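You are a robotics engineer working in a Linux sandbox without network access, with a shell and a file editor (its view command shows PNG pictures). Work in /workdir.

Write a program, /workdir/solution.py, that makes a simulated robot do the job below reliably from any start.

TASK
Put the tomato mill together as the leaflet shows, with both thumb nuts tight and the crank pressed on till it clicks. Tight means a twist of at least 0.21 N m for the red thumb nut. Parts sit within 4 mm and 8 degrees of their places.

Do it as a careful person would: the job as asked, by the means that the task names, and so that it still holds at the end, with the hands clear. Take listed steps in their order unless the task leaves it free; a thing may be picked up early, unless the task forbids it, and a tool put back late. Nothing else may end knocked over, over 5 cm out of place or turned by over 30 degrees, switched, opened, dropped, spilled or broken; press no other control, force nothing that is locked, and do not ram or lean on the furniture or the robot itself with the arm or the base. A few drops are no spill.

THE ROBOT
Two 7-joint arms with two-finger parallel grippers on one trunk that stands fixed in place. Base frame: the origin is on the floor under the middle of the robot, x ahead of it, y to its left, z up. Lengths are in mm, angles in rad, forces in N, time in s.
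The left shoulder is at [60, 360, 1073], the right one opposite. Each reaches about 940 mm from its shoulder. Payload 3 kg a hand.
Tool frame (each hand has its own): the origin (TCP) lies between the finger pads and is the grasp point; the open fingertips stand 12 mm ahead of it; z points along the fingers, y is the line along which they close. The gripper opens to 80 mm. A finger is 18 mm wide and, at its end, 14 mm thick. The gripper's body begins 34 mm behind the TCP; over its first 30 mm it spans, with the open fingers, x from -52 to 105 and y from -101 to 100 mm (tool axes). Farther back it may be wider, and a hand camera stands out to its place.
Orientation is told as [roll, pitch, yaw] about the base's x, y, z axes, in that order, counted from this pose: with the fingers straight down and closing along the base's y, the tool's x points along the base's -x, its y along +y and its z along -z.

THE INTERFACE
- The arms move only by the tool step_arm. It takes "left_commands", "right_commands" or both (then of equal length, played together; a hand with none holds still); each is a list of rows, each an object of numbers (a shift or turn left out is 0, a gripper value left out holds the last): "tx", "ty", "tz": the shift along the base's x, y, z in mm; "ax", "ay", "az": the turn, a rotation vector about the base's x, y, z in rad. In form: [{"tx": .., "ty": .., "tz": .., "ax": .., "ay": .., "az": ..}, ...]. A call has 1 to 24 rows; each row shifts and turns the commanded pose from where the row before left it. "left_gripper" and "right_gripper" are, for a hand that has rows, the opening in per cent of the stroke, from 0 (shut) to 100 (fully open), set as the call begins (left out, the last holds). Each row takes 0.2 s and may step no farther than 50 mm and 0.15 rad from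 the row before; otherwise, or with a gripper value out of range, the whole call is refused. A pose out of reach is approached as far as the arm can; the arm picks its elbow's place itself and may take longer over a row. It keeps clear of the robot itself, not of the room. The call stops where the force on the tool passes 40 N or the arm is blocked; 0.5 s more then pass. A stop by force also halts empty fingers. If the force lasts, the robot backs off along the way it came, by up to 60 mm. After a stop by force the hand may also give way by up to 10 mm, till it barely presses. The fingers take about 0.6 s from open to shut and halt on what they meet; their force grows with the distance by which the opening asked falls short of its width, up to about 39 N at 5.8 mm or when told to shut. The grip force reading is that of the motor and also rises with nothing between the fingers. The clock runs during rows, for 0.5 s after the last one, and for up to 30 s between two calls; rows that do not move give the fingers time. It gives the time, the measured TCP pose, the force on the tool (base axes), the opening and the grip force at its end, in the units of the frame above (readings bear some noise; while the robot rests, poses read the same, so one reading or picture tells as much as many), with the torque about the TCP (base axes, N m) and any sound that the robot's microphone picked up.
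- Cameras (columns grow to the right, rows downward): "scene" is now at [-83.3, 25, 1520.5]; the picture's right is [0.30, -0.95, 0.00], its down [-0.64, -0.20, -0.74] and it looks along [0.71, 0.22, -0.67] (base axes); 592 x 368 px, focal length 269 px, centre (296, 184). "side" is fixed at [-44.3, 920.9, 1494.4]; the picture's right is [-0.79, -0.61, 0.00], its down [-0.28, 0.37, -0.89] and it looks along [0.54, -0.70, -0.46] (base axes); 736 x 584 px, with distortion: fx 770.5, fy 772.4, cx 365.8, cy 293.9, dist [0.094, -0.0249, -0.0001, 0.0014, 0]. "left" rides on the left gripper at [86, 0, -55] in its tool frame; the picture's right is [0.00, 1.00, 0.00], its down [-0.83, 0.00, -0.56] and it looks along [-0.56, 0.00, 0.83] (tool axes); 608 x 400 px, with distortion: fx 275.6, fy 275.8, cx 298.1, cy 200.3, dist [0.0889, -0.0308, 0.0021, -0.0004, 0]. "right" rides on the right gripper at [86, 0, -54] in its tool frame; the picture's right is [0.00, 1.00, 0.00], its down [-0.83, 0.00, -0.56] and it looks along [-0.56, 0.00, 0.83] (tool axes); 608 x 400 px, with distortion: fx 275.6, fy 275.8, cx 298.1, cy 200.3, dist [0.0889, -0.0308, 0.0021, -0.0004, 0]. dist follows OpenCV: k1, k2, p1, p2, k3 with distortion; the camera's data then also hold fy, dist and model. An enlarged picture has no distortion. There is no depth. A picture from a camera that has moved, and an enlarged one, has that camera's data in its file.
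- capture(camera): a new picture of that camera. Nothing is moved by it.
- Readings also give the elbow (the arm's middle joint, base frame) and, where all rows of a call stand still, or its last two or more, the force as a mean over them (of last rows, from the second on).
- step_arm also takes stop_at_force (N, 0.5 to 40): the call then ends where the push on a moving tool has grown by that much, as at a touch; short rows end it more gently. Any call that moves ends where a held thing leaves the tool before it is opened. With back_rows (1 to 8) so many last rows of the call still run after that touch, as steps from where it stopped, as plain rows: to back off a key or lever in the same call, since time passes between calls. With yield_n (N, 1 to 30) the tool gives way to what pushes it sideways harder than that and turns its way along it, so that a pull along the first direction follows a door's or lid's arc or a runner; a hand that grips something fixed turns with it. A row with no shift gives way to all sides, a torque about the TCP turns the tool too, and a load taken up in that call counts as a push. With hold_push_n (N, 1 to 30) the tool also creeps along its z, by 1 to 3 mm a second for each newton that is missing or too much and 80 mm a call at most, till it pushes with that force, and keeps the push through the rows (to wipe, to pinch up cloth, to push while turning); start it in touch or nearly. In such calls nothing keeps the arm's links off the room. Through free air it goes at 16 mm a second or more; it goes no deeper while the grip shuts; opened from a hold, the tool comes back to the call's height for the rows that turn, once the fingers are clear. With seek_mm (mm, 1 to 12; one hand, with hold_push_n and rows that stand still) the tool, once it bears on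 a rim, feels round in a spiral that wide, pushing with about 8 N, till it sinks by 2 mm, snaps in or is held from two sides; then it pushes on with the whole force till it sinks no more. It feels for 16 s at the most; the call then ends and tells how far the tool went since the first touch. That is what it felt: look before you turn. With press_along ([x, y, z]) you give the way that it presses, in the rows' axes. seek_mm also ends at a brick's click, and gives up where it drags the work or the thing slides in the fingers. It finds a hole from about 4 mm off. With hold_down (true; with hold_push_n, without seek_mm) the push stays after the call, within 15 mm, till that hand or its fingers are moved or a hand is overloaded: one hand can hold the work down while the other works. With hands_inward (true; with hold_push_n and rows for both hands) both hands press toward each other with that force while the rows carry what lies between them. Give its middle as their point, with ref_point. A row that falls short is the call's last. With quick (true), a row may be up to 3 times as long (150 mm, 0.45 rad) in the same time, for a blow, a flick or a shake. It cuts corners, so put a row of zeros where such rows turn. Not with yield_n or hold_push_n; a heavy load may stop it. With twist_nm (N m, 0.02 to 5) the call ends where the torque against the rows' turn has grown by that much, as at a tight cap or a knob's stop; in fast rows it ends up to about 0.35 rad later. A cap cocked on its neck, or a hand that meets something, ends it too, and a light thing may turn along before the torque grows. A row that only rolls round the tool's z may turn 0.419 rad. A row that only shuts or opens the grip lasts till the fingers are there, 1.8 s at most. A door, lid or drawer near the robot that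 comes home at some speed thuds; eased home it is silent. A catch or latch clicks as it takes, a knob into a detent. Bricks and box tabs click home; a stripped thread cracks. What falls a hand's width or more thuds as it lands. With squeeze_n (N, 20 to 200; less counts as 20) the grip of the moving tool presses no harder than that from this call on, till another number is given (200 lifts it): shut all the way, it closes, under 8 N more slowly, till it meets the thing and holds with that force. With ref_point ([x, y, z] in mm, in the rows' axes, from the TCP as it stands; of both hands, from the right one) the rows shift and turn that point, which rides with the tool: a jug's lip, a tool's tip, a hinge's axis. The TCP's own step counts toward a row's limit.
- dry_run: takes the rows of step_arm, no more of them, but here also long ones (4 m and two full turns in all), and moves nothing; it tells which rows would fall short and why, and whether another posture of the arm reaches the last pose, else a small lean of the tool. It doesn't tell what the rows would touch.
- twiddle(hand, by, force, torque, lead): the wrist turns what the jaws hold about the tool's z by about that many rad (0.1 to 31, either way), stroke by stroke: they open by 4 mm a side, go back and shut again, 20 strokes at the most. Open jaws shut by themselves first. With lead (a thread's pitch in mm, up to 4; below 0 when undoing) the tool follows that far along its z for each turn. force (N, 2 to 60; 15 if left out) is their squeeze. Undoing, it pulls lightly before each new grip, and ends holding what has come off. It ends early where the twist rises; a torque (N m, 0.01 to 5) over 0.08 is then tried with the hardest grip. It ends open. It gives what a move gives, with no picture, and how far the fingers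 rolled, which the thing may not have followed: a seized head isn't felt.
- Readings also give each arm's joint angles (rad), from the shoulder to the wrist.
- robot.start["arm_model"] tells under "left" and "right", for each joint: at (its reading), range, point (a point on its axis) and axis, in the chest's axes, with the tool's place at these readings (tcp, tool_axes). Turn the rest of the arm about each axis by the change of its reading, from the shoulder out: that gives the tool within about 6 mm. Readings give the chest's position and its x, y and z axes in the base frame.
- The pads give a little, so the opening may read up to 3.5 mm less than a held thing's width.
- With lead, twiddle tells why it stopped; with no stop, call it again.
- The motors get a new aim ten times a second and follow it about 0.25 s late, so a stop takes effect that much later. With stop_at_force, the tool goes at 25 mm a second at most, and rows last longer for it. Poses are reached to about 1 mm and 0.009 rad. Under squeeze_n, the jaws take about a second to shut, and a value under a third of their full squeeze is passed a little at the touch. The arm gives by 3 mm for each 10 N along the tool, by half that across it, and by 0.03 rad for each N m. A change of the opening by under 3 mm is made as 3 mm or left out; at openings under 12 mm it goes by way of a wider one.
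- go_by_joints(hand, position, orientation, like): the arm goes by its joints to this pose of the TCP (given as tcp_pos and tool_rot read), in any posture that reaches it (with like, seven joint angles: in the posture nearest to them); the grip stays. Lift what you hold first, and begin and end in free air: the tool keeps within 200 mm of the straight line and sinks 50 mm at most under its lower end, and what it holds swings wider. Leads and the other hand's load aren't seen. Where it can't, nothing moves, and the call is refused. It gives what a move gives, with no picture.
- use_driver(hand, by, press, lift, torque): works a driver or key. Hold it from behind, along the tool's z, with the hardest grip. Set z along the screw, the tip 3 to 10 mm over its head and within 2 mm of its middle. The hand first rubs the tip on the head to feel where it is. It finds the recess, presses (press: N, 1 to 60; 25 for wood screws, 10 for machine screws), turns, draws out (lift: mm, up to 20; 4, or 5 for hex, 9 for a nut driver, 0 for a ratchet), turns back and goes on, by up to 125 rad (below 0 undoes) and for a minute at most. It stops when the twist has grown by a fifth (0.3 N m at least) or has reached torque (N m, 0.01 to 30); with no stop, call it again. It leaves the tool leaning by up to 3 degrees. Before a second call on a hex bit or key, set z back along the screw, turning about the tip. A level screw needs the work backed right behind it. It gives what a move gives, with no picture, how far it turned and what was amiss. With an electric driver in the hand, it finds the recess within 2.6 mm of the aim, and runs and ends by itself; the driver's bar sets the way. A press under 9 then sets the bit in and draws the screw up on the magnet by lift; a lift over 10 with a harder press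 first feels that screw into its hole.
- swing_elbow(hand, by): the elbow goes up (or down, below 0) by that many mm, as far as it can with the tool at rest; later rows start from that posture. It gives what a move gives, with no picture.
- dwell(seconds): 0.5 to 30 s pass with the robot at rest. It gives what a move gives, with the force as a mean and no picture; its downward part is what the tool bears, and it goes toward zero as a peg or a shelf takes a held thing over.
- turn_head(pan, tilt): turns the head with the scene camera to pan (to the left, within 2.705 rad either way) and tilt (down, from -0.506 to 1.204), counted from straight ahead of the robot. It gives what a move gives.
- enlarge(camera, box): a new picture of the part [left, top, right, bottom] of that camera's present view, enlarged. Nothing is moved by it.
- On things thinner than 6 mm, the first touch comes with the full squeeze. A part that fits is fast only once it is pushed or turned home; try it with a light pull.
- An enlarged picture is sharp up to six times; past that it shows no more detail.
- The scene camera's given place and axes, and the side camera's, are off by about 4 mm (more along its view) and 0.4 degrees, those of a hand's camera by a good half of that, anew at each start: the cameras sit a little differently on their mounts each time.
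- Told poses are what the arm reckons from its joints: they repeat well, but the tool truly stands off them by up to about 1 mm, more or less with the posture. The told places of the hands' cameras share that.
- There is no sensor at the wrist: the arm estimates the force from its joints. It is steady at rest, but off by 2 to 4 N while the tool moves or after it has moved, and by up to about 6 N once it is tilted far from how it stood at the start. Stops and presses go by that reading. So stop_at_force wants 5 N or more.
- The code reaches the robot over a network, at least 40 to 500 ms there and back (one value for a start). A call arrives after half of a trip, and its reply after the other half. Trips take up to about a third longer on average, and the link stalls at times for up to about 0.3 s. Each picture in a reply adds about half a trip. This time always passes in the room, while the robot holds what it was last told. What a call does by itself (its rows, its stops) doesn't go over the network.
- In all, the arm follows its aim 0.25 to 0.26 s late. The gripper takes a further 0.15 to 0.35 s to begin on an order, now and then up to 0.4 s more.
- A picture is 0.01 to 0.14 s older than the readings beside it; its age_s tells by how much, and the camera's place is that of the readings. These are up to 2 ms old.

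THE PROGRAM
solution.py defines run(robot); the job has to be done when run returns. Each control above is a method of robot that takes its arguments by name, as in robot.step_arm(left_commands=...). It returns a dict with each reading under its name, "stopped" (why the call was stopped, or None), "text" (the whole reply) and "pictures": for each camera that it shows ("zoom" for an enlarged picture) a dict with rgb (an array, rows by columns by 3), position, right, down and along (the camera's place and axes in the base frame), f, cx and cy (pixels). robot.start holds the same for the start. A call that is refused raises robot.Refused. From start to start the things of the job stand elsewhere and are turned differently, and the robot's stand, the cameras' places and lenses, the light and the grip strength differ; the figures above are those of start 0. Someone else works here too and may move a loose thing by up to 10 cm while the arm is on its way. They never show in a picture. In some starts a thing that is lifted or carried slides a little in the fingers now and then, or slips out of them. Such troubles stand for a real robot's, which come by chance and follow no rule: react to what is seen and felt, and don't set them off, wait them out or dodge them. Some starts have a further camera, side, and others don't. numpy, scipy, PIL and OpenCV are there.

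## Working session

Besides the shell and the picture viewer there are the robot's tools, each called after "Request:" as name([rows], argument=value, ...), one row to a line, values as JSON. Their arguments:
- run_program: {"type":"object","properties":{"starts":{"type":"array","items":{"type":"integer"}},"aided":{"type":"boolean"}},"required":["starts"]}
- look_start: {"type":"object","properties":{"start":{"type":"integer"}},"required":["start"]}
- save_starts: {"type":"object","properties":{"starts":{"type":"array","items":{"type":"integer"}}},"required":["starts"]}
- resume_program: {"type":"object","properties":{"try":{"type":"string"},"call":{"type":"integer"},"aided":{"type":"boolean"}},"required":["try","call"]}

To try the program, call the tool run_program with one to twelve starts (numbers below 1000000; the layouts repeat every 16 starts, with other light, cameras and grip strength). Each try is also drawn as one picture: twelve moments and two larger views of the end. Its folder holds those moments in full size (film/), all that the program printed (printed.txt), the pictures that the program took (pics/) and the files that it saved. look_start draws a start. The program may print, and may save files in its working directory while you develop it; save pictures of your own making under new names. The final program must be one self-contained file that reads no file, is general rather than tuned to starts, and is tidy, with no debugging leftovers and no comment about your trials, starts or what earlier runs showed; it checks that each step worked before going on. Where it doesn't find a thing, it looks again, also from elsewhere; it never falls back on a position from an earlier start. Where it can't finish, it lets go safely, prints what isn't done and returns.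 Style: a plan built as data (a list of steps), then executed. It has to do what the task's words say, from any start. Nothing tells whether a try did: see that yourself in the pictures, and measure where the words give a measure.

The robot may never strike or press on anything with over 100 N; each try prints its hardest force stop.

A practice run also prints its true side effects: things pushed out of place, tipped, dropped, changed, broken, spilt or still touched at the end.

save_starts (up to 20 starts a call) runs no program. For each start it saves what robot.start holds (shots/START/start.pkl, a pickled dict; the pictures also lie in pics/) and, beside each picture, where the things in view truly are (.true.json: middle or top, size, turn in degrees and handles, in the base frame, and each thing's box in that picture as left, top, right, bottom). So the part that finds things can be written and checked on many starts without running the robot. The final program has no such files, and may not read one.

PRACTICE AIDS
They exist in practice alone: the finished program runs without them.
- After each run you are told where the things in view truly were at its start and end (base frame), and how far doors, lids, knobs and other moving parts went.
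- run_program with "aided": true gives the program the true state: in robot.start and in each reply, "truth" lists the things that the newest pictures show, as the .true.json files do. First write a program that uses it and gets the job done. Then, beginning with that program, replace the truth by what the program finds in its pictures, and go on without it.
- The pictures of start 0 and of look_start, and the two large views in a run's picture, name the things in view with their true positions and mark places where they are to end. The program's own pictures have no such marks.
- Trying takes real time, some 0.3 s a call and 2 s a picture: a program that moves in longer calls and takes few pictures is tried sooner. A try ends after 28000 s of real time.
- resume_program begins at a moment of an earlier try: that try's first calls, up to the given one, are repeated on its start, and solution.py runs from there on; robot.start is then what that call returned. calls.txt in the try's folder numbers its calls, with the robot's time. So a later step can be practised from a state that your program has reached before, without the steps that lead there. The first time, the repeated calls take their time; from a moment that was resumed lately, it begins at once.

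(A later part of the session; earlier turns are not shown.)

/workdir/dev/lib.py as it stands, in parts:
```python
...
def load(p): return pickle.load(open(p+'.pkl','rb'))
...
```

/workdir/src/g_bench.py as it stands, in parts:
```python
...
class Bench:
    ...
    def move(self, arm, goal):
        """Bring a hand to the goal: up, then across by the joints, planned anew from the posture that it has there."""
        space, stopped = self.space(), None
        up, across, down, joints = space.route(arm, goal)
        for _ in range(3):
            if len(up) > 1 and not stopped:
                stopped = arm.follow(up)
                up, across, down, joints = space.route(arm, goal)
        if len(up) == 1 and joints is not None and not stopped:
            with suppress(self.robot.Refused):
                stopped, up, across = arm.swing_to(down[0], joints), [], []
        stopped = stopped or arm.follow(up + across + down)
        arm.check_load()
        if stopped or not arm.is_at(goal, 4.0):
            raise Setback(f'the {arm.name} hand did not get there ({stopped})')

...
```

```bash
cd /workdir && cat src/c_parts.py dev/x_log.py; cat dev/ev.py; ls runs | tail -20
```

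```text
# ---------------------------------------------------------------- the kit, in mm
# Each part has its own frame: z is up once it is fitted, and the origin lies in the middle of its underside.
# The bowl's x runs through its two studs, and its handle points along -y.

SEAT, EAR, STUD_TOP, STUD_X = 62.0, 134.5, 151.0, 110.2
ROTOR_FOOT, ROTOR_LENGTH = SEAT + 5.0, 99.0
BAR_TOP = EAR + 5.0
CLEAR = ROTOR_FOOT + ROTOR_LENGTH + 20.0  # a height at which a carried part passes over the mill
BOARD_X, BOARD_Y, BOARD_THICKNESS, BOARD_TOP = 440.0, 160.0, 14.0, 754.0
SOCKET = (-245.0, 70.0, 0.0)
STROKE = 80.0


def bowl_body():
    return lathe([(60.7, 61), (60.9, 71.6), (96.3, 132.6), (92.6, 131.6), (58.2, 71.6), (58, SEAT - 0.7),
                  (51.4, SEAT - 0.7), (51.4, 60)], hollow=True, sides=64)


def stud(side):
    return lathe([(2.9, EAR), (2.9, STUD_TOP - 1), (2, STUD_TOP)], pose(side * STUD_X * X), sides=16)


def bowl_fittings():
    handle = pose((0, -106.8, 122.8), swing(Z, -Y))
    solids = [lathe([(8.9, 0), (10.9, 2), (10.9, 63), (8.9, 65)], handle, RED, sides=16)]
    for side in (-1, 1):
        solids += [block(sorted((side * 93.7, side * 126)), (-13.4, 13.4), (EAR - 4.2, EAR)), stud(side)]
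    for k in range(3):
        out = turn(Z * k * 2 * math.pi / 3) @ Y
        solids += [lathe([(9, 0), (9, 11.8)], pose(104 * out), RED, sides=16),
                   rod(104 * out + 11.8 * Z, 93.9 * out + 88.4 * Z, 4)]
    return solids


def rotor_core():
    return [lathe([(3, 0), (3.9, 1), (3.9, 13)], sides=16),
            lathe([(13, 13), (13, 30), (12, 31)], sides=24),
            lathe([(4, 31), (4, ROTOR_LENGTH - 0.9), (3.1, ROTOR_LENGTH)], sides=20)]


def rotor_blade():
    section = ((12.6, 0), (12.6, 2.1), (51, 2.1), (51, 0))
    return loft([[(r * math.cos(a), r * math.sin(a), z + up) for r, up in section]
                 for a, z in zip(np.linspace(0, 5.79, 13), np.linspace(-0.5, 27.3, 13))])


def crank_solids():
    hub = [(10.9, 0), (10.9, 14.2), (10, 15.1), (10.9, 16), (10.9, 19), (9.9, 20),
           (0.01, 20), (0.01, 15), (4.3, 15), (4.3, 0.9), (5.2, 0)]
    knob = [(6.4, 4.5), (9.7, 15), (12, 27), (12.6, 36), (12.3, 41), (10.7, 43.8), (8, 45)]
    return [lathe(hub, hollow=True), block((8, 71.3), (-7.5, 7.5), (0.1, 4.5)), lathe(knob, pose(63 * X), RED)]


def bar_solids():
    holes = [lathe([(r, 4.9), (r, 5.02)], pose(x * X), sides=20) for x, r in ((-110, 3.6), (0, 7.5), (110, 3.6))]
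    return [block((-126, 126), (-12.8, 12.8), (0, 5))] + holes


def finger_solids(gap):
    def section(half, inner, outer, z):
        return [(-half, inner, z), (half, inner, z), (half, outer, z), (-half, outer, z)]

    tip = [(8.8, -5.9), (8.6, 9.2), (7.9, 10.8), (6.1, 11.7)]
    finger = [[section(half, 0, 9.4, z) for half, z in tip], [section(half, 9.4, 14.25, z) for half, z in tip],
              [section(10.25, 17.1, 24.8, -22), section(9, 8, 15.5, -6.2)]]
    return [loft(apply(pose(R=turn(Z * a)) @ pose(Y * gap / 2), rings)) for a in (0, math.pi) for rings in finger]


def board_fixtures():
    pegs = [lathe([(4, 0), (4, 7)], pose((-365, y, 0)), sides=8) for y in (-30, 70)]
    rests = [block((x - 4, x + 4), (80, 120), (0, 8)) for x in (250, 350)]
    return [lathe([(11, 0), (11, 14), (4.5, 14), (4.5, 0)], pose(SOCKET), hollow=True, sides=16)] + pegs + rests


FIXTURES = Mesh(*board_fixtures())
MESHES = {
    'board': Mesh(block((-BOARD_X, BOARD_X), (-BOARD_Y, BOARD_Y), (-BOARD_THICKNESS, 0)), *board_fixtures()),
    'leaflet': Mesh(loft([[(-210, y, z), (210, y, z), (210, y + 2, z), (-210, y + 2, z)]
                          for y, z in ((0, 0), (134, 265))])),
    'bowl': Mesh(bowl_body(), *bowl_fittings()),
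    'disc': Mesh(lathe([(56.5, 0), (56.5, 2.6), (55.8, 3.2), (11, 3.2), (11, 17.1), (10.1, 18), (5.5, 18),
                        (4.6, 17.1), (4.6, 0)], hollow=True, sides=40)),
    'rotor': Mesh(*rotor_core(), rotor_blade()),
    'spring': Mesh(lathe([(8.1, 0), (8.5, 0.4), (8.2, 1.5), (8.2, 32.5), (8.5, 33.6), (8.1, 34), (6.4, 34), (6, 33.6),
                          (6, 0.4), (6.4, 0)], paint=RIBBED, hollow=True)),
    'bar': Mesh(*bar_solids()),
    'bush': Mesh(lathe([(6.3, 0), (7, 0.7), (7, 5), (11.3, 5), (12, 5.7), (12, 14.3), (11.3, 15), (5.2, 15),
                        (4.5, 14.3), (4.5, 0.7), (5.2, 0)], hollow=True)),
    'nut': Mesh(lathe([(6.8, 0), (7.5, 0.7), (7.5, 4), (3.25, 4), (3.25, 0.8), (4.05, 0)], hollow=True),
                lathe([(14.35, 4), (14.6, 5), (14.6, 16), (14.35, 17), (4.05, 17), (3.25, 16.2), (3.25, 4)],
                      paint=RED, hollow=True)),
    'crank': Mesh(*crank_solids()),
}
ROUND_CORES = {'bowl': Mesh(bowl_body()), 'rotor': Mesh(*rotor_core())}
TRIMMINGS = {'bowl': Mesh(*bowl_fittings()), 'rotor': Mesh(rotor_blade())}


def spins(R, count):
    return [turn(Z * k * 2 * math.pi / count) @ R for k in range(count)]


def leanings(degrees, pitch):
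    """Turns that tip z by each of these angles to all sides, about pitch degrees apart."""
    tilts = np.radians(degrees)
    return [R for t in tilts for R in spins(turn(Y * t), max(1, round(360 * math.sin(t) / pitch)))]


WAYS_OF_LYING = {
    'board': spins(np.eye(3), 240)[160:201],
    'leaflet': spins(np.eye(3), 90)[56:80],
    'bowl': leanings((0, 5), 5),
    'disc': leanings((0, 8), 12),
    'rotor': leanings((0, 8, 16, 24, 32, 40, 48, 62, 76, 120, 132), 8),
    'spring': leanings((0, 70, 90), 12),
    'bar': spins(np.eye(3), 120)[:60],
    'bush': leanings((0, 35, 62, 90, 145, 180), 24),
    'nut': leanings((0, 30, 60, 90, 150, 180), 24),
    'crank': [R for roll, dip in ((0, 0), (-1.43, 0), (1.43, 0), (-1.75, 0.2), (1.75, 0.2))
              for R in spins(turn(Y * dip) @ turn(X * roll), 48)],
}




# ---- development logging
import pickle,time,os,sys,traceback
np.set_printoptions(precision=2,suppress=True,linewidth=200)
CALLS=[0]; SAVE=[True]; JOB=[None]; NP=[0]
def show(n,T):
    k=kind_of(n); return f"{n} {T[:3,3].round(1)} tilt {math.degrees(angle_between(T[:3,2],Z)):.1f} yaw {math.degrees(math.atan2(T[1,0],T[0,0])):.1f}"
def desc(T): return f"{T[:3,3].round(0)} lean {math.degrees(angle_between(T[:3,2],-Z)):.0f}{'u' if T[2,0]>0.05 else 'd' if T[2,0]<-0.05 else ''} yaw {math.degrees(math.atan2(-T[1,0],-T[0,0])):.0f}"
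def say(*a):
    with open('log.txt','a') as f: print(f'[{CALLS[0]}]',*a,file=f)
def overlay(tag,views,mesh,T):
    if not SAVE[0]: return
    ims=[]
    for v in views[:6]:
        im=v.rgb.copy()
        try:
            for p in np.rint(v.outline(mesh,T,700)[1]).astype(int): im[p[1],p[0]]=(0,255,0)
        except Exception: pass
        ims.append(cv2.resize(im,(608,400))[::-1,::-1,::-1])
    if ims:
        while len(ims)>3 and len(ims)%3: ims.append(ims[0]*0)
        im=np.hstack(ims) if len(ims)<=3 else np.vstack([np.hstack(ims[:3]),np.hstack(ims[3:])])
        cv2.imwrite(f'o{CALLS[0]:04d}_{NP[0]}_{tag}.jpg',im); NP[0]+=1
class Proxy:
    def __init__(s,r): s._r=r; s.start=r.start; s.Refused=r.Refused
    def __getattr__(s,k):
        f=getattr(s._r,k)
        def g(**kw):
            CALLS[0]+=1; r=f(**kw)
            if k not in('enlarge','capture'):
                h=kw.get('hand') or ('left' if 'left_commands' in kw else 'right'); rows=kw.get(h+'_commands',[])
                with open('all.txt','a') as fl: print(CALLS[0],k,h,len(rows),np.round([sum(x.get(c,0) for x in rows) for c in ROW_KEYS[:3]],1),{a:b for a,b in kw.items() if a in('stop_at_force','left_gripper','right_gripper')},r[h+'_tcp_pos'],r[h+'_tool_rot'],'F',r[h+'_force'],'gap',r[h+'_finger_gap'],'elbow',r[h+'_elbow'],r['stopped'] and r['stopped'][:100],r.get('heard',''),file=fl)
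            if k in('twiddle','dwell') or 'hold_push_n' in kw or 'twist_nm' in kw or (k=='step_arm' and r['stopped']) or 'heard' in r:
                h=kw.get('hand') or ('left' if 'left_commands' in kw else 'right')
                extra={a:(b.split('): ')[-1][:90] if isinstance(b,str) else b) for a,b in r.items() if not a.startswith(('left','right','chest','head','stopped in')) and a not in('text','pictures','truth','time')}
                say('   *',k,[a for a in kw if a in('hold_push_n','seek_mm','stop_at_force')],h,r[h+'_tcp_pos'],'F',r[h+'_force'],'M',r[h+'_wrist_torque'],'gap',r[h+'_finger_gap'],extra)
            return r
        return g
_id=identify
def identify(kind,guess,views,trust):
    T,s=_id(kind,guess,views,trust); say('  id',f'{s:.2f}',show(kind,T))
    if s<0.5: overlay('id_'+kind,views,MESHES[kind],T)
    return T,s
_fit=fit
def fit(mesh,T,views,*a,**k):
    T2,s=_fit(mesh,T,views,*a,**k); who=sys._getframe(1).f_code.co_qualname
    if who.startswith(('Job.','sighted_top')):
        who=who.split('.')[1] if '.' in who else 'mark'; p=np.asarray(k.get('about',a[3] if len(a)>3 else mesh.middle)); d=apply(T2,p)-apply(T,p); r=np.degrees(rotvec(T2[:3,:3]@T[:3,:3].T))
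        if who=='sight_load': R=views[0].tool[:3,:3]; d,r=d@R,r@R
        say('  ',who,f'{s:.2f} n{len(views)} d',d,'r',r); overlay(who,views,mesh,T2)
    return T2,s
_st=sighted_top
def sighted_top(mark,T,views):
    p=_st(mark,T,views); say('   TOP',mark.owner,p,'d',p-apply(T,mark.top)); return p
_fc=fit_camera
def fit_camera(m,T,v,f):
    m2,T2=_fc(m,T,v,f); d=m2@inverse(m); say('  cal',len(v),d[:3,3],np.degrees(rotvec(d)),show('bowl',T2)); return m2,T2
_cm=choose_move
def choose_move(b,st,failed):
    name=st.name; t=time.process_time(); m=_cm(b,st,failed); T=m.leave@m.load.pose
    say(f"MOVE {name} {m.arm.name} c{m.cost:.1f} ask {math.degrees(askew(m.load)):.0f} {desc(m.pick)} -> {'FIT' if m.fits else 'relay t%.0f'%math.degrees(angle_between(T[:3,2],Z))} {desc(m.leave)} {time.process_time()-t:.1f}s"); return m
def checkpoint(job,tag):
    pickle.dump(dict(fast=job.fast,poses=job.poses,fitted=job.fitted,arms=[{k:v for k,v in a.__dict__.items() if k not in('robot','reply','load')}|{'load':a.load and (a.load.name,a.load.pose,a.load.hold.__dict__,a.load.up)} for a in job.arms],calls=CALLS[0]),open(f'cp_{CALLS[0]}_{tag}.pkl','wb'))
def restore(robot,path):
    d=pickle.load(open(path,'rb')); job=Job.__new__(Job); job.robot=robot; job.poses=d['poses']; job.fitted=d['fitted']; job.overview=None; job.fast=d.get('fast',set()); job.failed=[]; job.arms=[]; job.witness=None; CALLS[0]=d['calls']
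    for s in d['arms']:
        a=Arm.__new__(Arm); a.__dict__.update(s); a.robot=robot
        if a.load: a.load=Load(a.load[0],a.load[1],Hold(**a.load[2]),*a.load[3:])
        job.arms.append(a); a.reply=robot.start
    job.witness=job.arms[0]
    return job
_do=Job.attempt
def attempt(self,step):
    say('STEP',step.name); checkpoint(self,step.name.replace(' ','_'))
    try: _do(self,step)
    except Exception as e: say('SETBACK',repr(e)); raise
    if step.name in self.fitted: say('FITTED',show(step.name,self.offset(step)))
Job.attempt=attempt
_lg=Job.release
def release(self,arm):
    if arm.load: say('   release',show(arm.load.name,inverse(self.poses['bowl'])@arm.tool@arm.load.pose),'F',arm.force,'gap',arm.gap)
    return _lg(self,arm)
Job.release=release
_run=run
def run(robot):
    try: _run(Proxy(robot))
    except Exception: traceback.print_exc(file=sys.stdout)
    import resource; print('end cpu',round(time.process_time()),'MB',resource.getrusage(resource.RUSAGE_SELF).ru_maxrss//1000)
def snap(arm,tag,point=None,radius=25):
    v=arm.zoom(apply(arm.tool,(0,0,8)) if point is None else point,radius); cv2.imwrite(f'o{CALLS[0]:04d}_{tag}.jpg',cv2.resize(v.rgb,(608,400))[::-1,::-1,::-1]); return v
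_roll=Arm.roll; _pt=Arm.proof_twist; ROLLS=[]
def roll(self,by):
    r=_roll(self,by); ROLLS.append(round(float(r),2)); return r
def proof_twist(self,t):
    ROLLS.clear(); r=_pt(self,t); say('   proof',round(r,3),ROLLS[1:7],ROLLS[7:]); return r
Arm.roll=roll; Arm.proof_twist=proof_twist
import sys,glob,re
for d in sorted(sum((glob.glob(f'/workdir/runs/{p}*') for p in sys.argv[1:]),[])):
    out=[];step=''
    for l in open(d+'/log.txt'):
        n=l.split(']')[0][1:]
        if ' STEP ' in l: step=l.split('STEP ')[1].strip()
        if 'seek_mm' in l: out.append(f'{n}:seek({step})')
        if 'HOP' in l: out.append(f'{n}:hop({step})')
        if 'SETBACK' in l: out.append(f'{n}:'+l.split("Setback('")[-1][4:34].strip("')\n"))
        if 'relay' in l: out.append(f'r({step})')
    print(d.split('/')[-1],' '.join(out)[:420])
025_start5
026_start10
026_start12
026_start13
026_start14
026_start6
026_start7
026_start8
026_start9
027_start6
028_start6
029_start9
030_start16
030_start17
030_start18
030_start19
030_start20
030_start21
030_start22
030_start23
```

```bash
cd /workdir && awk '$1>=500 && $1<=510' runs/030_start16/all.txt | cut -c1-260; echo; awk '$1>=602 && $1<=627' runs/030_start16/all.txt | cut -c1-260; echo; awk '$1>=495 && $1<=502' runs/030_start23/all.txt | cut -c1-260; grep -n "SETBACK\|MOVE" runs/030_start16/log.txt | cut -c1-200
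```

```text
501 step_arm right 5 [ -1.1   1.2 -22.5] {'stop_at_force': 6.0} [668.5, -285.9, 792.0] [0.0, -0.089, 2.616] F [0.6, -1.0, 1.2] gap 46.1 elbow [317.0, -356.1, 1275.2] None 
502 step_arm right 8 [ -1.7   1.  -21.9] {'stop_at_force': 6.0} [667.2, -284.9, 770.7] [0.0, -0.087, 2.614] F [1.0, -0.5, 0.8] gap 46.1 elbow [324.8, -356.1, 1262.8] None 
503 step_arm right 5 [0 0 0] {'right_gripper': 0.0} [667.1, -284.6, 770.4] [0.0, -0.087, 2.616] F [1.0, -0.6, 1.0] gap 28.5 elbow [324.8, -356.1, 1262.8] None 
504 step_arm right 4 [ 0.  0. 30.] {} [666.8, -285.2, 800.0] [0.0, -0.087, 2.616] F [0.6, -0.5, -0.2] gap 28.5 elbow [313.0, -356.9, 1280.1] None 
505 step_arm right 5 [  0.    0.  180.9] {} [666.0, -284.9, 981.5] [0.0, -0.089, 2.616] F [1.2, 0.1, -0.2] gap 28.5 elbow [236.9, -358.0, 1346.9] None 
506 go_by_joints right 0 [0 0 0] {} [589.0, 110.4, 981.3] [-0.002, -0.089, -1.047] F [-0.1, -1.4, 0.7] gap 28.5 elbow [240.2, -195.2, 1289.9] None 
507 step_arm right 5 [   0.     0.  -182.8] {} [589.0, 110.4, 799.3] [0.0, -0.089, -1.046] F [0.7, 0.0, 1.3] gap 28.5 elbow [276.0, -161.9, 1218.1] None 
508 step_arm right 5 [  0.    0.  182.8] {} [588.4, 109.4, 981.4] [-0.003, -0.089, -1.047] F [0.9, 0.2, 0.6] gap 28.5 elbow [239.0, -194.8, 1291.1] None 
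509 go_by_joints right 0 [0 0 0] {} [587.1, -130.0, 981.2] [-0.003, -0.086, -0.005] F [0.5, -0.6, 0.6] gap 28.5 elbow [178.9, -309.8, 1373.0] None 
510 step_arm right 4 [   0.     0.  -152.7] {} [587.4, -130.4, 828.9] [-0.003, -0.087, -0.003] F [0.6, -1.6, 0.6] gap 28.5 elbow [256.1, -281.0, 1322.0] None 

603 go_by_joints right 0 [0 0 0] {} [685.4, -179.8, 928.8] [-0.002, 0.246, -1.311] F [0.3, -0.6, 1.3] gap 79.7 elbow [272.0, -309.1, 1315.9] None 
605 step_arm right 5 [0 0 0] {'right_gripper': 57.0} [685.3, -179.7, 928.8] [-0.002, 0.246, -1.309] F [0.4, -0.6, 1.4] gap 45.4 elbow [272.0, -309.1, 1315.9] None 
606 step_arm right 2 [ 0.   0.  47.9] {} [685.3, -179.7, 976.9] [-0.002, 0.246, -1.309] F [0.9, 0.0, -0.4] gap 45.4 elbow [255.0, -313.0, 1330.0] None 
607 go_by_joints right 0 [0 0 0] {} [680.3, -179.7, 977.5] [-0.002, -0.091, 1.307] F [0.8, -0.3, 0.8] gap 45.4 elbow [245.2, -317.1, 1338.8] None 
608 step_arm right 4 [   0.     0.  -132.6] {} [680.2, -179.6, 844.0] [-0.002, -0.093, 1.306] F [0.8, -1.1, 0.6] gap 45.4 elbow [295.8, -307.0, 1291.9] None 
609 step_arm right 4 [  0.    0.  132.6] {} [679.8, -179.6, 976.6] [-0.002, -0.091, 1.304] F [0.8, -1.3, -0.9] gap 45.4 elbow [245.1, -319.1, 1339.0] None 
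610 go_by_joints right 0 [0 0 0] {} [319.9, -359.8, 1193.1] [0.004, -0.005, 0.403] F [1.6, -0.3, 2.0] gap 45.4 elbow [-153.1, -361.0, 1320.1] None 
611 go_by_joints left 0 [0 0 0] {} [632.8, 28.6, 1048.1] [0.0, 0.002, -0.518] F [1.7, 1.1, -0.5] gap 80.0 elbow [228.0, 270.2, 1338.9] None 
613 go_by_joints left 0 [0 0 0] {} [724.4, 55.6, 1049.1] [0.004, 0.002, -2.128] F [-1.0, 2.1, 0.1] gap 80.0 elbow [292.0, 265.2, 1282.0] None 
615 go_by_joints left 0 [0 0 0] {} [319.7, 360.1, 1193.2] [0.003, -0.002, -0.401] F [0.4, 0.7, -0.5] gap 80.0 elbow [-153.1, 359.9, 1320.0] None 
616 go_by_joints right 0 [0 0 0] {} [649.4, -181.1, 977.1] [0.0, 0.0, 0.293] F [0.4, -0.3, 0.2] gap 45.4 elbow [227.0, -317.0, 1350.9] None 
617 step_arm right 2 [  0.   0. -51.] {} [649.4, -181.5, 925.8] [0.0, -0.001, 0.293] F [0.8, -0.4, 1.1] gap 45.4 elbow [245.2, -308.0, 1337.1] None 
618 step_arm right 5 [0 0 0] {'right_gripper': 100.0} [649.3, -181.4, 925.9] [0.0, -0.001, 0.293] F [1.0, -0.3, 0.8] gap 79.7 elbow [245.2, -308.0, 1337.1] None 
620 go_by_joints right 0 [0 0 0] {} [684.9, -180.7, 928.3] [-0.005, 0.248, -1.311] F [1.7, -0.4, 0.8] gap 79.7 elbow [270.9, -307.9, 1317.0] None 
622 step_arm right 5 [0 0 0] {'right_gripper': 57.0} [685.0, -180.7, 928.8] [-0.004, 0.248, -1.309] F [1.5, -0.3, 0.8] gap 45.4 elbow [271.0, -309.0, 1317.2] None 
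623 step_arm right 2 [ 0.   0.  47.7] {} [685.6, -179.7, 976.0] [-0.005, 0.246, -1.309] F [0.6, -0.7, -0.7] gap 45.4 elbow [256.1, -312.0, 1330.2] None 
624 go_by_joints right 0 [0 0 0] {} [677.8, -177.9, 976.5] [0.0, -0.088, 0.787] F [0.7, 0.3, 0.5] gap 45.4 elbow [239.0, -317.1, 1342.0] None 
625 step_arm right 4 [   0.     0.  -132.7] {} [677.4, -177.3, 844.1] [0.0, -0.089, 0.786] F [0.8, 0.3, -0.4] gap 45.4 elbow [292.0, -301.0, 1295.2] None 
626 step_arm right 4 [  0.    0.  132.7] {} [677.4, -178.0, 977.3] [0.0, -0.089, 0.786] F [0.3, -0.3, -0.4] gap 45.4 elbow [238.0, -315.1, 1343.1] None 
627 go_by_joints right 0 [0 0 0] {} [319.9, -360.1, 1192.9] [0.0, -0.005, 0.403] F [0.6, 0.0, 0.5] gap 45.4 elbow [-154.1, -361.8, 1320.0] None 

495 go_by_joints right 0 [0 0 0] {} [504.5, -159.5, 930.6] [0.004, 0.25, -0.763] F [-0.8, -1.3, 2.3] gap 79.5 elbow [161.9, -322.1, 1381.1] None 
497 step_arm right 5 [0 0 0] {'right_gripper': 57.0} [504.4, -159.4, 930.7] [0.005, 0.248, -0.761] F [-0.7, -1.1, 2.3] gap 45.6 elbow [161.9, -322.1, 1381.1] None 
498 step_arm right 2 [ 0.   0.  46.7] {} [503.7, -159.6, 976.7] [0.003, 0.248, -0.761] F [2.8, -1.2, 0.8] gap 45.6 elbow [137.1, -331.0, 1389.0] None 
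499 go_by_joints right 0 [0 0 0] {} [494.1, -166.4, 977.0] [0.005, -0.176, 1.309] F [1.4, 1.2, 0.9] gap 45.6 elbow [99.9, -343.0, 1396.9] None 
500 step_arm right 4 [   0.     0.  -133.8] {} [494.1, -167.2, 843.5] [0.0, -0.178, 1.309] F [0.6, -0.1, 2.3] gap 45.6 elbow [195.0, -303.1, 1365.0] None 
501 step_arm right 4 [  0.    0.  133.8] {} [493.5, -166.9, 976.5] [0.0, -0.176, 1.309] F [1.5, -1.4, 1.8] gap 45.6 elbow [98.9, -342.9, 1397.0] None 
502 go_by_joints right 0 [0 0 0] {} [511.8, -44.7, 1043.0] [0.005, 0.003, 1.913] F [0.1, 0.7, 1.3] gap 45.6 elbow [139.3, -306.9, 1384.9] None 
21:[195] MOVE disc left c1.3 ask 0 [608. 220. 774.] lean 0 yaw -75 -> FIT [720.   0. 858.] lean 0 yaw -31 0.9s
24:[204] SETBACK Setback('the disc is not where it was')
29:[244] MOVE disc left c1.3 ask 0 [652. 250. 774.] lean 0 yaw -30 -> FIT [721.  -3. 857.] lean 0 yaw -118 1.0s
41:[281] MOVE rotor left c2.9 ask 40 [871. 281. 819.] lean 10u yaw -164 -> FIT [721.  -3. 901.] lean 40u yaw -175 10.3s
57:[333] MOVE spring left c0.4 ask 5 [843. 353. 790.] lean 5d yaw 0 -> FIT [721.  -3. 893.] lean 5d yaw 28 1.0s
73:[381] MOVE bar right c0.0 ask 0 [ 787. -299.  771.] lean 0 yaw 91 -> FIT [721.  -3. 897.] lean 0 yaw 90 0.0s
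96:[440] MOVE bush left c0.0 ask 0 [676. 396. 772.] lean 0 yaw -60 -> FIT [720.   0. 907.] lean 0 yaw -94 0.1s
116:[497] MOVE first nut right c4.1 ask 5 [ 666. -285.  770.] lean 5d yaw 150 -> relay t0 [589.  80. 768.] lean 5d yaw -60 1.7s
118:[507] SETBACK Setback('the right hand did not get there (None)')
123:[528] MOVE first nut left c0.5 ask 0 [ 590. -130.  770.] lean 0 yaw 30 -> FIT [721. 107. 909.] lean 0 yaw -103 1.0s
144:[604] MOVE second nut right c2.3 ask 5 [ 682. -173.  770.] lean 5d yaw 75 -> relay t0 [ 590. -130.  768.] lean 5d yaw 0 5.2s
145:[608] SETBACK Setback('the right hand did not get there (None)')
149:[621] MOVE second nut right c2.3 ask 5 [ 682. -173.  770.] lean 5d yaw 45 -> relay t0 [ 590. -130.  768.] lean 5d yaw 0 5.0s
150:[625] SETBACK Setback('the right hand did not get there (None)')
154:[638] MOVE second nut right c3.0 ask 15 [ 682. -173.  769.] lean 15d yaw 105 -> relay t0 [ 590. -130.  768.] lean 15d yaw 60 5.3s
159:[659] MOVE second nut right c0.0 ask 0 [ 590. -130.  770.] lean 0 yaw 75 -> FIT [ 722. -112.  909.] lean 0 yaw -56 0.3s
185:[780] MOVE crank right c5.5 ask 35 [ 608. -231.  776.] lean 49u yaw 22 -> relay t0 [ 607. -339.  788.] lean 35d yaw 150 1.8s
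192:[801] MOVE crank right c0.0 ask 0 [ 643. -291.  768.] lean 0 yaw 43 -> FIT [717.  -5. 918.] lean 1 yaw 88 0.3s
```

```bash
cd /workdir && sed -i 's/arm.follow(up + across + down)$/arm.follow(up + across + down + [goal])/' src/g_bench.py && grep -n "across + down" src/g_bench.py; grep -n "" runs/030_start19/log.txt | sed -n '/STEP bush/,/FITTED bush/p' | cut -c1-330
```

```text
47:        stopped = stopped or arm.follow(up + across + down + [goal])
82:[304] STEP bush
83:[310]   id 0.82 bush [651.4 391.9 753.7] tilt 0.0 yaw 10.4
84:[310] MOVE bush left c0.0 ask 0 [651. 392. 772.] lean 0 yaw -60 -> FIT [529.  31. 906.] lean 0 yaw -85 0.2s
85:[315]   id 0.69 bowl [531.9  27.4 754.8] tilt 0.4 yaw -90.3
86:[324]    mark 0.59 n1 d [-1.88  1.24 -0.04] r [-0.05  0.01  0.  ]
87:[324]    mark 0.79 n1 d [ 0.52 -1.22 -0.01] r [ 0.17 -0.03  0.  ]
88:[324]    mark 0.82 n1 d [ 0.24  0.5  -0.08] r [-0.   -0.01  0.  ]
89:[324]    TOP rotor [532.13  30.74 920.64] d [-0.04 -0.12 -0.92]
90:[324]    mark 0.88 n1 d [-4.04  2.92  3.45] r [-0.06  0.08 -0.  ]
91:[324]    mark 0.94 n1 d [3.65 0.96 3.39] r [ 0.02 -0.02  0.  ]
92:[324]    mark 0.97 n1 d [0.46 7.01 6.07] r [-0.07 -0.   -0.  ]
93:[324]    TOP bar [531.78  28.91 893.69] d [ 0.32  1.46 -1.27]
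94:[329]    confirm 0.90 n1 d [0.13 0.66 0.85] r [-0.62 -0.01  0.04]
95:[341]    sight_load 0.88 n1 d [ 0.92  0.24 -0.16] r [ 0.47 -0.12  0.  ]
96:[341]    sight_load 0.88 n1 d [ 0.93  0.21 -0.17] r [ 0.29 -0.11 -0.  ]
97:[342]    confirm 0.70 n1 d [-0.12 -0.58 -0.84] r [ 0.03  0.02 -0.05]
98:[348]    * step_arm ['stop_at_force'] left [532.4, 29.5, 941.1] F [0.1, 2.0, 0.6] M [-0.2, 0.08, -0.02] gap 22.9 {'stopped': 'the force on the tool changed by as much as was asked; the commanded pose now lies on the '}
99:[349]    * step_arm ['hold_push_n', 'seek_mm'] left [534.9, 29.6, 941.1] F [-0.1, 2.3, 8.8] M [-0.18, 0.21, -0.02] gap 22.9 {'stopped': None, 'the left tool went since the first touch': [2.0, 0.1, 0.1]}
100:[349] SETBACK Setback('the bush does not go down')
101:[353]    * step_arm ['stop_at_force'] left [425.1, 266.3, 774.1] F [1.7, 2.1, 0.9] M [-0.2, 0.23, -0.12] gap 22.9 {'stopped': 'the force on the tool changed by as much as was asked; the commanded pose now lies on the '}
102:[353]    release bush [-237.6 -108.8    1.4] tilt 0.4 yaw -139.1 F [1.7 2.1 0.9] gap 22.9
103:[361]   id 0.77 bowl [532.   27.5 754.7] tilt 0.5 yaw -90.3
104:[361] STEP bush
105:[366]   id 0.80 bush [425.1 265.1 753.7] tilt 0.0 yaw 136.1
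106:[366] MOVE bush left c0.4 ask 0 [425. 265. 772.] lean 0 yaw -135 -> FIT [531.  28. 908.] lean 0 yaw -91 0.7s
107:[371]   id 0.77 bowl [532.   27.4 754.7] tilt 0.5 yaw -90.3
108:[380]    mark 0.69 n1 d [-1.68  0.58  0.42] r [-0.02  0.03  0.  ]
109:[380]    mark 0.81 n1 d [ 0.24 -2.   -0.03] r [ 0.25 -0.04 -0.  ]
110:[380]    mark 0.83 n1 d [ 0.59 -0.06 -0.15] r [ 0.    0.04 -0.  ]
111:[380]    TOP rotor [532.37  30.23 920.52] d [ 0.2  -0.79 -0.88]
112:[380]    mark 0.89 n1 d [-3.72  2.99  3.63] r [-0.04  0.07 -0.01]
113:[380]    mark 0.92 n1 d [3.74 0.31 3.9 ] r [-0.   -0.04 -0.01]
114:[380]    mark 0.96 n1 d [1.17 6.71 6.01] r [-0.08  0.01 -0.  ]
115:[380]    TOP bar [531.9   28.79 893.61] d [ 0.41  1.2  -1.19]
116:[385]    confirm 0.91 n1 d [ 1.49 -1.26  0.86] r [-0.27  0.31  0.08]
117:[393]    sight_load 0.86 n1 d [ 0.44  0.25 -0.12] r [0.27 0.06 0.01]
118:[393]    sight_load 0.87 n1 d [ 0.53  0.23 -0.18] r [0.17 0.12 0.01]
119:[394]    confirm 0.72 n1 d [-0.93 -0.23 -0.43] r [ 0.01 -0.03 -0.04]
120:[399]    * step_arm ['stop_at_force'] left [531.9, 29.9, 940.1] F [1.0, 1.4, 0.8] M [-0.05, 0.14, -0.05] gap 22.6 {'stopped': 'the force on the tool changed by as much as was asked; the commanded pose now lies on the '}
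121:[400]    * step_arm ['hold_push_n', 'seek_mm'] left [535.2, 29.1, 940.0] F [-0.4, 1.4, 9.2] M [0.06, 0.24, -0.11] gap 22.6 {'stopped': None, 'the left tool went since the first touch': [2.7, -0.2, 0.2]}
122:[400] SETBACK Setback('the bush does not go down')
123:[405]    * step_arm ['stop_at_force'] left [425.3, 265.7, 773.1] F [0.3, 2.4, 2.2] M [-0.18, 0.06, 0.04] gap 22.6 {'stopped': 'the force on the tool changed by as much as was asked; the commanded pose now lies on the '}
124:[405]    release bush [-237.7 -108.3    1.9] tilt 0.7 yaw 61.4 F [0.3 2.4 2.2] gap 22.6
125:[413]   id 0.78 bowl [532.1  27.7 754.6] tilt 0.5 yaw -90.3
126:[413] STEP bush
127:[418]   id 0.81 bush [425.7 264.9 753.6] tilt 0.0 yaw -24.5
128:[418] MOVE bush left c0.4 ask 0 [426. 265. 772.] lean 0 yaw -90 -> FIT [531.  29. 908.] lean 0 yaw -96 0.7s
129:[423]   id 0.78 bowl [531.9  27.7 754.8] tilt 0.4 yaw -90.3
130:[432]    mark 0.69 n1 d [-1.33  0.35  0.54] r [-0.04  0.01  0.  ]
131:[432]    mark 0.83 n1 d [ 0.57 -2.13 -0.16] r [ 0.24 -0.06 -0.01]
132:[432]    mark 0.81 n1 d [ 1.1  -0.43 -0.07] r [0.02 0.06 0.  ]
133:[432]    TOP rotor [532.65  30.04 920.64] d [ 0.64 -1.1  -0.86]
134:[432]    mark 0.93 n1 d [-3.39  3.04  3.36] r [-0.07  0.07 -0.  ]
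135:[432]    mark 0.90 n1 d [3.85 0.15 3.88] r [-0.02 -0.02  0.  ]
136:[432]    mark 0.95 n1 d [1.81 6.38 5.83] r [-0.07  0.01 -0.  ]
137:[432]    TOP bar [531.93  28.82 893.65] d [ 0.59  1.09 -1.25]
138:[437]    confirm 0.88 n1 d [ 1.06 -0.18  0.85] r [-0.55  0.04  0.02]
139:[449]    sight_load 0.90 n1 d [ 1.    0.24 -0.04] r [ 0.44 -0.38  0.02]
140:[449]    sight_load 0.90 n1 d [ 1.01  0.21 -0.05] r [ 0.29 -0.36  0.01]
141:[450]    confirm 0.69 n1 d [-0.73 -0.13 -0.45] r [ 0.01 -0.03 -0.04]
142:[456]    * step_arm ['stop_at_force'] left [532.4, 29.4, 940.7] F [1.3, 1.9, 0.8] M [-0.21, 0.16, 0.0] gap 22.6 {'stopped': 'the force on the tool changed by as much as was asked; the commanded pose now lies on the '}
143:[457]    * step_arm ['hold_push_n', 'seek_mm'] left [535.9, 29.1, 941.0] F [-0.7, 2.9, 8.0] M [-0.3, 0.26, -0.18] gap 22.6 {'stopped': None, 'the left tool went since the first touch': [2.8, 0.2, 0.3]}
144:[457] SETBACK Setback('the bush does not go down')
145:[462]    * step_arm ['stop_at_force'] left [425.3, 266.1, 773.9] F [1.5, 0.9, 0.8] M [0.03, 0.19, -0.01] gap 22.6 {'stopped': 'the force on the tool changed by as much as was asked; the commanded pose now lies on the '}
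146:[462]    release bush [-237.5 -109.     1.7] tilt 0.5 yaw -174.4 F [1.5 0.9 0.8] gap 22.6
147:[470]   id 0.79 bowl [532.3  27.4 754.5] tilt 0.5 yaw -90.3
148:[470] STEP bush
149:[475]   id 0.84 bush [424.8 264.9 754. ] tilt 0.0 yaw 99.1
150:[475] MOVE bush left c0.4 ask 0 [425. 265. 773.] lean 0 yaw -180 -> FIT [531.  28. 908.] lean 1 yaw -99 0.7s
151:[480]   id 0.76 bowl [532.   27.6 754.7] tilt 0.4 yaw -90.3
152:[489]    mark 0.75 n1 d [-1.03  0.2   0.28] r [0.04 0.01 0.  ]
153:[489]    mark 0.82 n1 d [ 0.4  -2.47  0.11] r [ 0.28 -0.08  0.01]
154:[489]    mark 0.81 n1 d [ 0.91 -0.67  0.19] r [ 0.02  0.03 -0.  ]
155:[489]    TOP rotor [532.63  29.82 920.72] d [ 0.42 -1.36 -0.68]
156:[489]    mark 0.92 n1 d [-3.49  3.49  3.79] r [-0.04  0.11 -0.01]
157:[489]    mark 0.89 n1 d [ 3.69 -0.09  4.14] r [-0.01 -0.04  0.01]
158:[489]    mark 0.96 n1 d [1.83 6.11 5.84] r [-0.09  0.01 -0.  ]
159:[489]    TOP bar [531.93  28.88 893.81] d [ 0.41  1.13 -0.99]
160:[494]    confirm 0.89 n1 d [ 0.88 -1.83  0.61] r [ 0.18  0.15 -0.22]
161:[502]    sight_load 0.88 n1 d [-0.75  0.24  0.07] r [ 0.2   0.03 -0.02]
162:[502]    sight_load 0.87 n1 d [-0.69  0.22  0.04] r [0.12 0.05 0.  ]
163:[503]    confirm 0.72 n1 d [-0.5  -0.17 -0.21] r [-0.   -0.04 -0.01]
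164:[509]    * step_arm ['stop_at_force'] left [532.3, 30.1, 940.2] F [0.8, 1.3, -0.2] M [-0.04, 0.21, -0.1] gap 22.6 {'stopped': 'the force on the tool changed by as much as was asked; the commanded pose now lies on the '}
165:[510]    * step_arm ['hold_push_n', 'seek_mm'] left [535.4, 30.0, 940.1] F [-1.0, 2.1, 8.3] M [-0.03, 0.2, -0.09] gap 22.6 {'stopped': None, 'the left tool went since the first touch': [2.3, 0.2, 0.2]}
166:[510] SETBACK Setback('the bush does not go down')
167:[515]    * step_arm ['stop_at_force'] left [424.1, 265.3, 773.1] F [0.1, 1.8, -0.5] M [-0.22, 0.12, 0.02] gap 22.6 {'stopped': 'the force on the tool changed by as much as was asked; the commanded pose now lies on the '}
168:[515]    release bush [-237.7 -109.2    1.8] tilt 0.5 yaw 69.6 F [ 0.1  1.8 -0.5] gap 22.6
169:[523]   id 0.78 bowl [532.2  27.4 754.6] tilt 0.5 yaw -90.3
170:[523] STEP bush
171:[528]   id 0.81 bush [425.1 265.3 753.5] tilt 0.0 yaw -14.7
172:[528] MOVE bush left c0.4 ask 0 [425. 265. 772.] lean 0 yaw 60 -> FIT [531.  28. 908.] lean 1 yaw -91 0.7s
173:[533]   id 0.77 bowl [532.1  27.6 754.8] tilt 0.4 yaw -90.3
174:[542]    mark 0.64 n1 d [-0.92  0.18 -0.01] r [-0.06  0.03 -0.  ]
175:[542]    mark 0.78 n1 d [ 0.54 -2.39 -0.38] r [ 0.19 -0.04 -0.  ]
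176:[542]    mark 0.81 n1 d [ 0.86 -0.5  -0.06] r [ 0.01  0.08 -0.  ]
177:[542]    TOP rotor [532.57  29.77 920.65] d [ 0.55 -1.2  -0.88]
178:[542]    mark 0.88 n1 d [-3.06  2.89  2.97] r [-0.09  0.02 -0.01]
179:[542]    mark 0.90 n1 d [3.69 0.46 3.45] r [-0.01 -0.01 -0.  ]
180:[542]    mark 0.96 n1 d [1.14 6.91 6.05] r [-0.1   0.08  0.  ]
181:[542]    TOP bar [531.9   28.86 893.67] d [ 0.52  1.28 -1.25]
182:[547]    confirm 0.88 n1 d [-1.16 -0.59  0.81] r [ 0.07 -0.5   0.11]
183:[559]    sight_load 0.87 n1 d [-1.11  0.23 -0.37] r [ 0.13 -0.22  0.05]
184:[559]    sight_load 0.87 n1 d [-1.01  0.21 -0.42] r [ 0.05 -0.18  0.02]
185:[560]    confirm 0.75 n1 d [-0.68 -0.18 -0.53] r [ 0.01 -0.02 -0.03]
186:[572]    * step_arm ['stop_at_force'] left [531.6, 30.1, 913.4] F [1.9, 2.0, 1.6] M [-0.1, 0.15, -0.05] gap 22.6 {'stopped': 'the force on the tool changed by as much as was asked; the commanded pose now lies on the '}
187:[573]    * step_arm ['hold_push_n', 'seek_mm'] left [527.5, 33.8, 908.8] F [4.4, 1.2, 0.2] M [-0.23, 0.04, -0.23] gap 22.6 {'stopped': 'it sank and bears again, or is held from two sides; the commanded pose is now the measured', 'the left tool went since the first touch': [-4.2, 4.0, -4.4]}
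188:[573]    release bush [ -4.   -3.4 135.4] tilt 0.8 yaw -75.2 F [4.4 1.2 0.2] gap 22.6
189:[575] STEP bush
190:[580]   id 0.70 bush [532.3  29.9 888.9] tilt 0.0 yaw -162.9
191:[580] FITTED bush [-1.6  0.9 -0.4] tilt 0.4 yaw -72.6
```

```bash
cd /workdir && awk '$1>=336 && $1<=350' runs/030_start19/all.txt | cut -c1-230; ls runs/030_start19 | grep -v jpg; ls runs/030_start19 | grep "o03[24]"; python3 - <<'E'
import json,glob
f=sorted(glob.glob('/workdir/shots/0/pics/*scene.true.json'))[0]
d=json.load(open(f)); print(json.dumps(d)[:1800])
E
```

```text
336 step_arm left 5 [0 0 0] {'left_gripper': 0.0} [650.7, 392.2, 774.3] [0.007, -0.003, -1.05] F [1.1, 1.4, 1.2] gap 22.9 elbow [309.9, 378.1, 1282.0] None 
337 step_arm left 4 [ 0.  0. 30.] {} [651.3, 392.6, 803.5] [0.007, -0.003, -1.05] F [0.5, 2.1, 0.3] gap 22.9 elbow [295.9, 377.0, 1299.0] None 
338 step_arm left 5 [  0.    0.  181.5] {} [651.4, 392.8, 985.1] [0.005, -0.004, -1.051] F [0.8, 2.7, 0.2] gap 22.9 elbow [209.1, 371.0, 1362.9] None 
339 go_by_joints left 0 [0 0 0] {} [530.3, 31.8, 984.6] [-0.002, -0.005, -1.487] F [-0.6, 3.3, 0.6] gap 22.9 elbow [174.0, 287.1, 1370.1] None 
340 step_arm left 1 [  0.    0.  -25.4] {} [529.5, 31.1, 959.0] [-0.002, -0.005, -1.487] F [1.4, 2.0, 1.1] gap 22.9 elbow [183.9, 282.0, 1365.0] None 
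343 step_arm left 6 [  2.6  -1.  -16.6] {'stop_at_force': 6.0} [532.4, 29.9, 943.0] [0.012, -0.007, -1.487] F [0.8, 2.1, 1.6] gap 22.9 elbow [191.1, 278.1, 1361.0] None 
344 step_arm left 1 [-0.4  0.1 -0.2] {} [531.1, 30.0, 942.3] [0.012, -0.007, -1.487] F [1.2, 1.6, 0.7] gap 22.9 elbow [191.1, 278.1, 1361.0] None 
345 step_arm left 1 [ 0.6 -0.   0.3] {} [532.5, 29.9, 943.4] [0.012, -0.007, -1.487] F [0.6, 2.4, -0.3] gap 22.9 elbow [191.1, 278.1, 1361.0] None 
346 step_arm left 1 [-0.5  0.1 -0.6] {} [531.2, 30.1, 942.2] [0.012, -0.007, -1.487] F [1.2, 1.4, -0.4] gap 22.9 elbow [191.1, 278.1, 1361.0] None 
347 step_arm left 1 [ 0.6 -0.1  0.4] {} [532.5, 30.0, 942.4] [0.012, -0.007, -1.487] F [1.9, 2.1, 1.0] gap 22.9 elbow [192.2, 278.1, 1359.9] None 
348 step_arm left 14 [  0.1  -0.2 -26.7] {'stop_at_force': 6.0} [532.4, 29.5, 941.1] [0.012, -0.007, -1.487] F [0.1, 2.0, 0.6] gap 22.9 elbow [192.1, 277.0, 1359.8] stopped in row 4 (left hand): the force on the tool changed by as
349 step_arm left 3 [0 0 0] {} [534.9, 29.6, 941.1] [0.012, -0.011, -1.504] F [-0.1, 2.3, 8.8] gap 22.9 elbow [194.2, 278.0, 1359.0] None 
350 step_arm left 2 [ 0.   0.  43.5] {} [535.0, 31.2, 980.7] [0.004, -0.01, -1.487] F [1.0, 2.8, 0.7] gap 22.9 elbow [178.9, 287.0, 1367.9] None 
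all.txt
calls.txt
cp_119_disc.pkl
cp_148_disc.pkl
cp_153_rotor.pkl
cp_194_rotor.pkl
cp_199_spring.pkl
cp_241_spring.pkl
cp_246_bar.pkl
cp_298_bar.pkl
cp_304_bush.pkl
cp_361_bush.pkl
cp_413_bush.pkl
cp_470_bush.pkl
cp_523_bush.pkl
cp_575_bush.pkl
cp_580_first_nut.pkl
cp_655_first_nut.pkl
cp_659_second_nut.pkl
cp_733_second_nut.pkl
cp_737_crank.pkl
cp_761_crank.pkl
cp_805_crank.pkl
film
film.png
log.txt
pics
printed.txt
solution.py
o0324_31_mark.jpg
o0324_32_mark.jpg
o0324_33_mark.jpg
o0324_34_mark.jpg
o0324_35_mark.jpg
o0324_36_mark.jpg
o0329_37_confirm.jpg
o0341_38_sight_load.jpg
o0341_39_sight_load.jpg
o0342_40_confirm.jpg
{"time_s": 0.0, "things": [{"name": "tomato mill bowl", "centre": [692.0, -1.0, 829.0], "size": [252.0, 284.0, 151.0], "yaw": -90.0, "tilt": 0, "foot_top_z": [754.0, 905.0], "box": [333, 159, 404, 216]}, {"name": "sieve disc", "centre": [607.0, 222.0, 763.0], "size": [113.0, 113.0, 18.0], "yaw": 97.0, "tilt": 0, "foot_top_z": [754.0, 772.0], "box": [286, 197, 315, 219]}, {"name": "mill rotor", "centre": [853.0, 274.0, 796.0], "size": [101.0, 101.0, 99.0], "yaw": 167.0, "tilt": 37, "foot_top_z": [714.0, 877.0], "box": [295, 150, 318, 173]}, {"name": "short spring", "centre": [843.0, 355.0, 771.0], "size": [17.0, 17.0, 34.0], "yaw": -109.0, "tilt": 0, "foot_top_z": [754.0, 788.0]}, {"name": "cross bar", "centre": [788.0, -301.0, 764.0], "size": [252.0, 26.0, 5.0], "yaw": -90.0, "tilt": 0, "foot_top_z": [762.0, 767.0], "box": [408, 194, 478, 213]}, {"name": "bearing bush", "centre": [675.0, 396.0, 761.0], "size": [24.0, 24.0, 15.0], "yaw": -55.0, "tilt": 0, "foot_top_z": [754.0, 769.0]}, {"name": "red thumb nut", "centre": [667.0, -287.0, 762.0], "size": [30.0, 30.0, 17.0], "yaw": -138.0, "tilt": 0, "foot_top_z": [754.0, 771.0], "box": [436, 221, 446, 230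]}, {"name": "red thumb nut", "centre": [683.0, -175.0, 762.0], "size": [30.0, 30.0, 17.0], "yaw": -3.0, "tilt": 0, "foot_top_z": [754.0, 771.0], "box": [404, 211, 413, 219]}, {"name": "mill crank", "centre": [599.0, -264.0, 767.0], "size": [86.0, 25.0, 45.0], "yaw": 93.0, "tilt": 82, "foot_top_z": [749.0, 784.0], "box": [421, 230, 450, 247]}, {"name": "grey prep board", "centre": [686.0, -2.0, 754.0], "size": [880.0, 320.0, 28.0], "yaw": -90.0, "tilt": 0, "foot_top_z": [740.0, 768.0], "box": [241, 163, 496, 274]}]}
```

```bash
cd /workdir && cat dev/ov.py; python3 dev/ov.py 030_start19 'o0324_*' 'o0341_*'
```

```text
import sys,glob,cv2,numpy as np
d=sys.argv[1]; ims=[]
for pat in sys.argv[2:]:
    for f in sorted(glob.glob(f'/workdir/runs/{d}*/o*{pat}*.jpg')):
        im=cv2.imread(f)
        for y in range(0,im.shape[0],400):
            for x in range(0,im.shape[1],608):
                t=im[y:y+400,x:x+608].copy()
                if t.max()>30: cv2.putText(t,f.split('/')[-1][:-4],(3,14),0,0.5,(0,255,255),1,cv2.LINE_AA); ims.append(t)
cols=3 if len(ims)>4 else 2
while len(ims)%cols: ims.append(ims[0]*0)
W=np.vstack([np.hstack(ims[k:k+cols]) for k in range(0,len(ims),cols)])
cv2.imwrite('/tmp/a.png',W)Traceback (most recent call last):
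  File "/workdir/dev/ov.py", line 12, in <module>
    W=np.vstack([np.hstack(ims[k:k+cols]) for k in range(0,len(ims),cols)])
    return _nx.concatenate(arrs, 0, dtype=dtype, casting=casting)
           ~~~~~~~~~~~~~~~^^^^^^^^^^^^^^^^^^^^^^^^^^^^^^^^^^^^^^^
ValueError: need at least one array to concatenate
```

```bash
cd /workdir && python3 dev/ov.py 030_start19 '0324_3[123]' '0341_38' '0324_3[45]'
```

```text
(no output)
```

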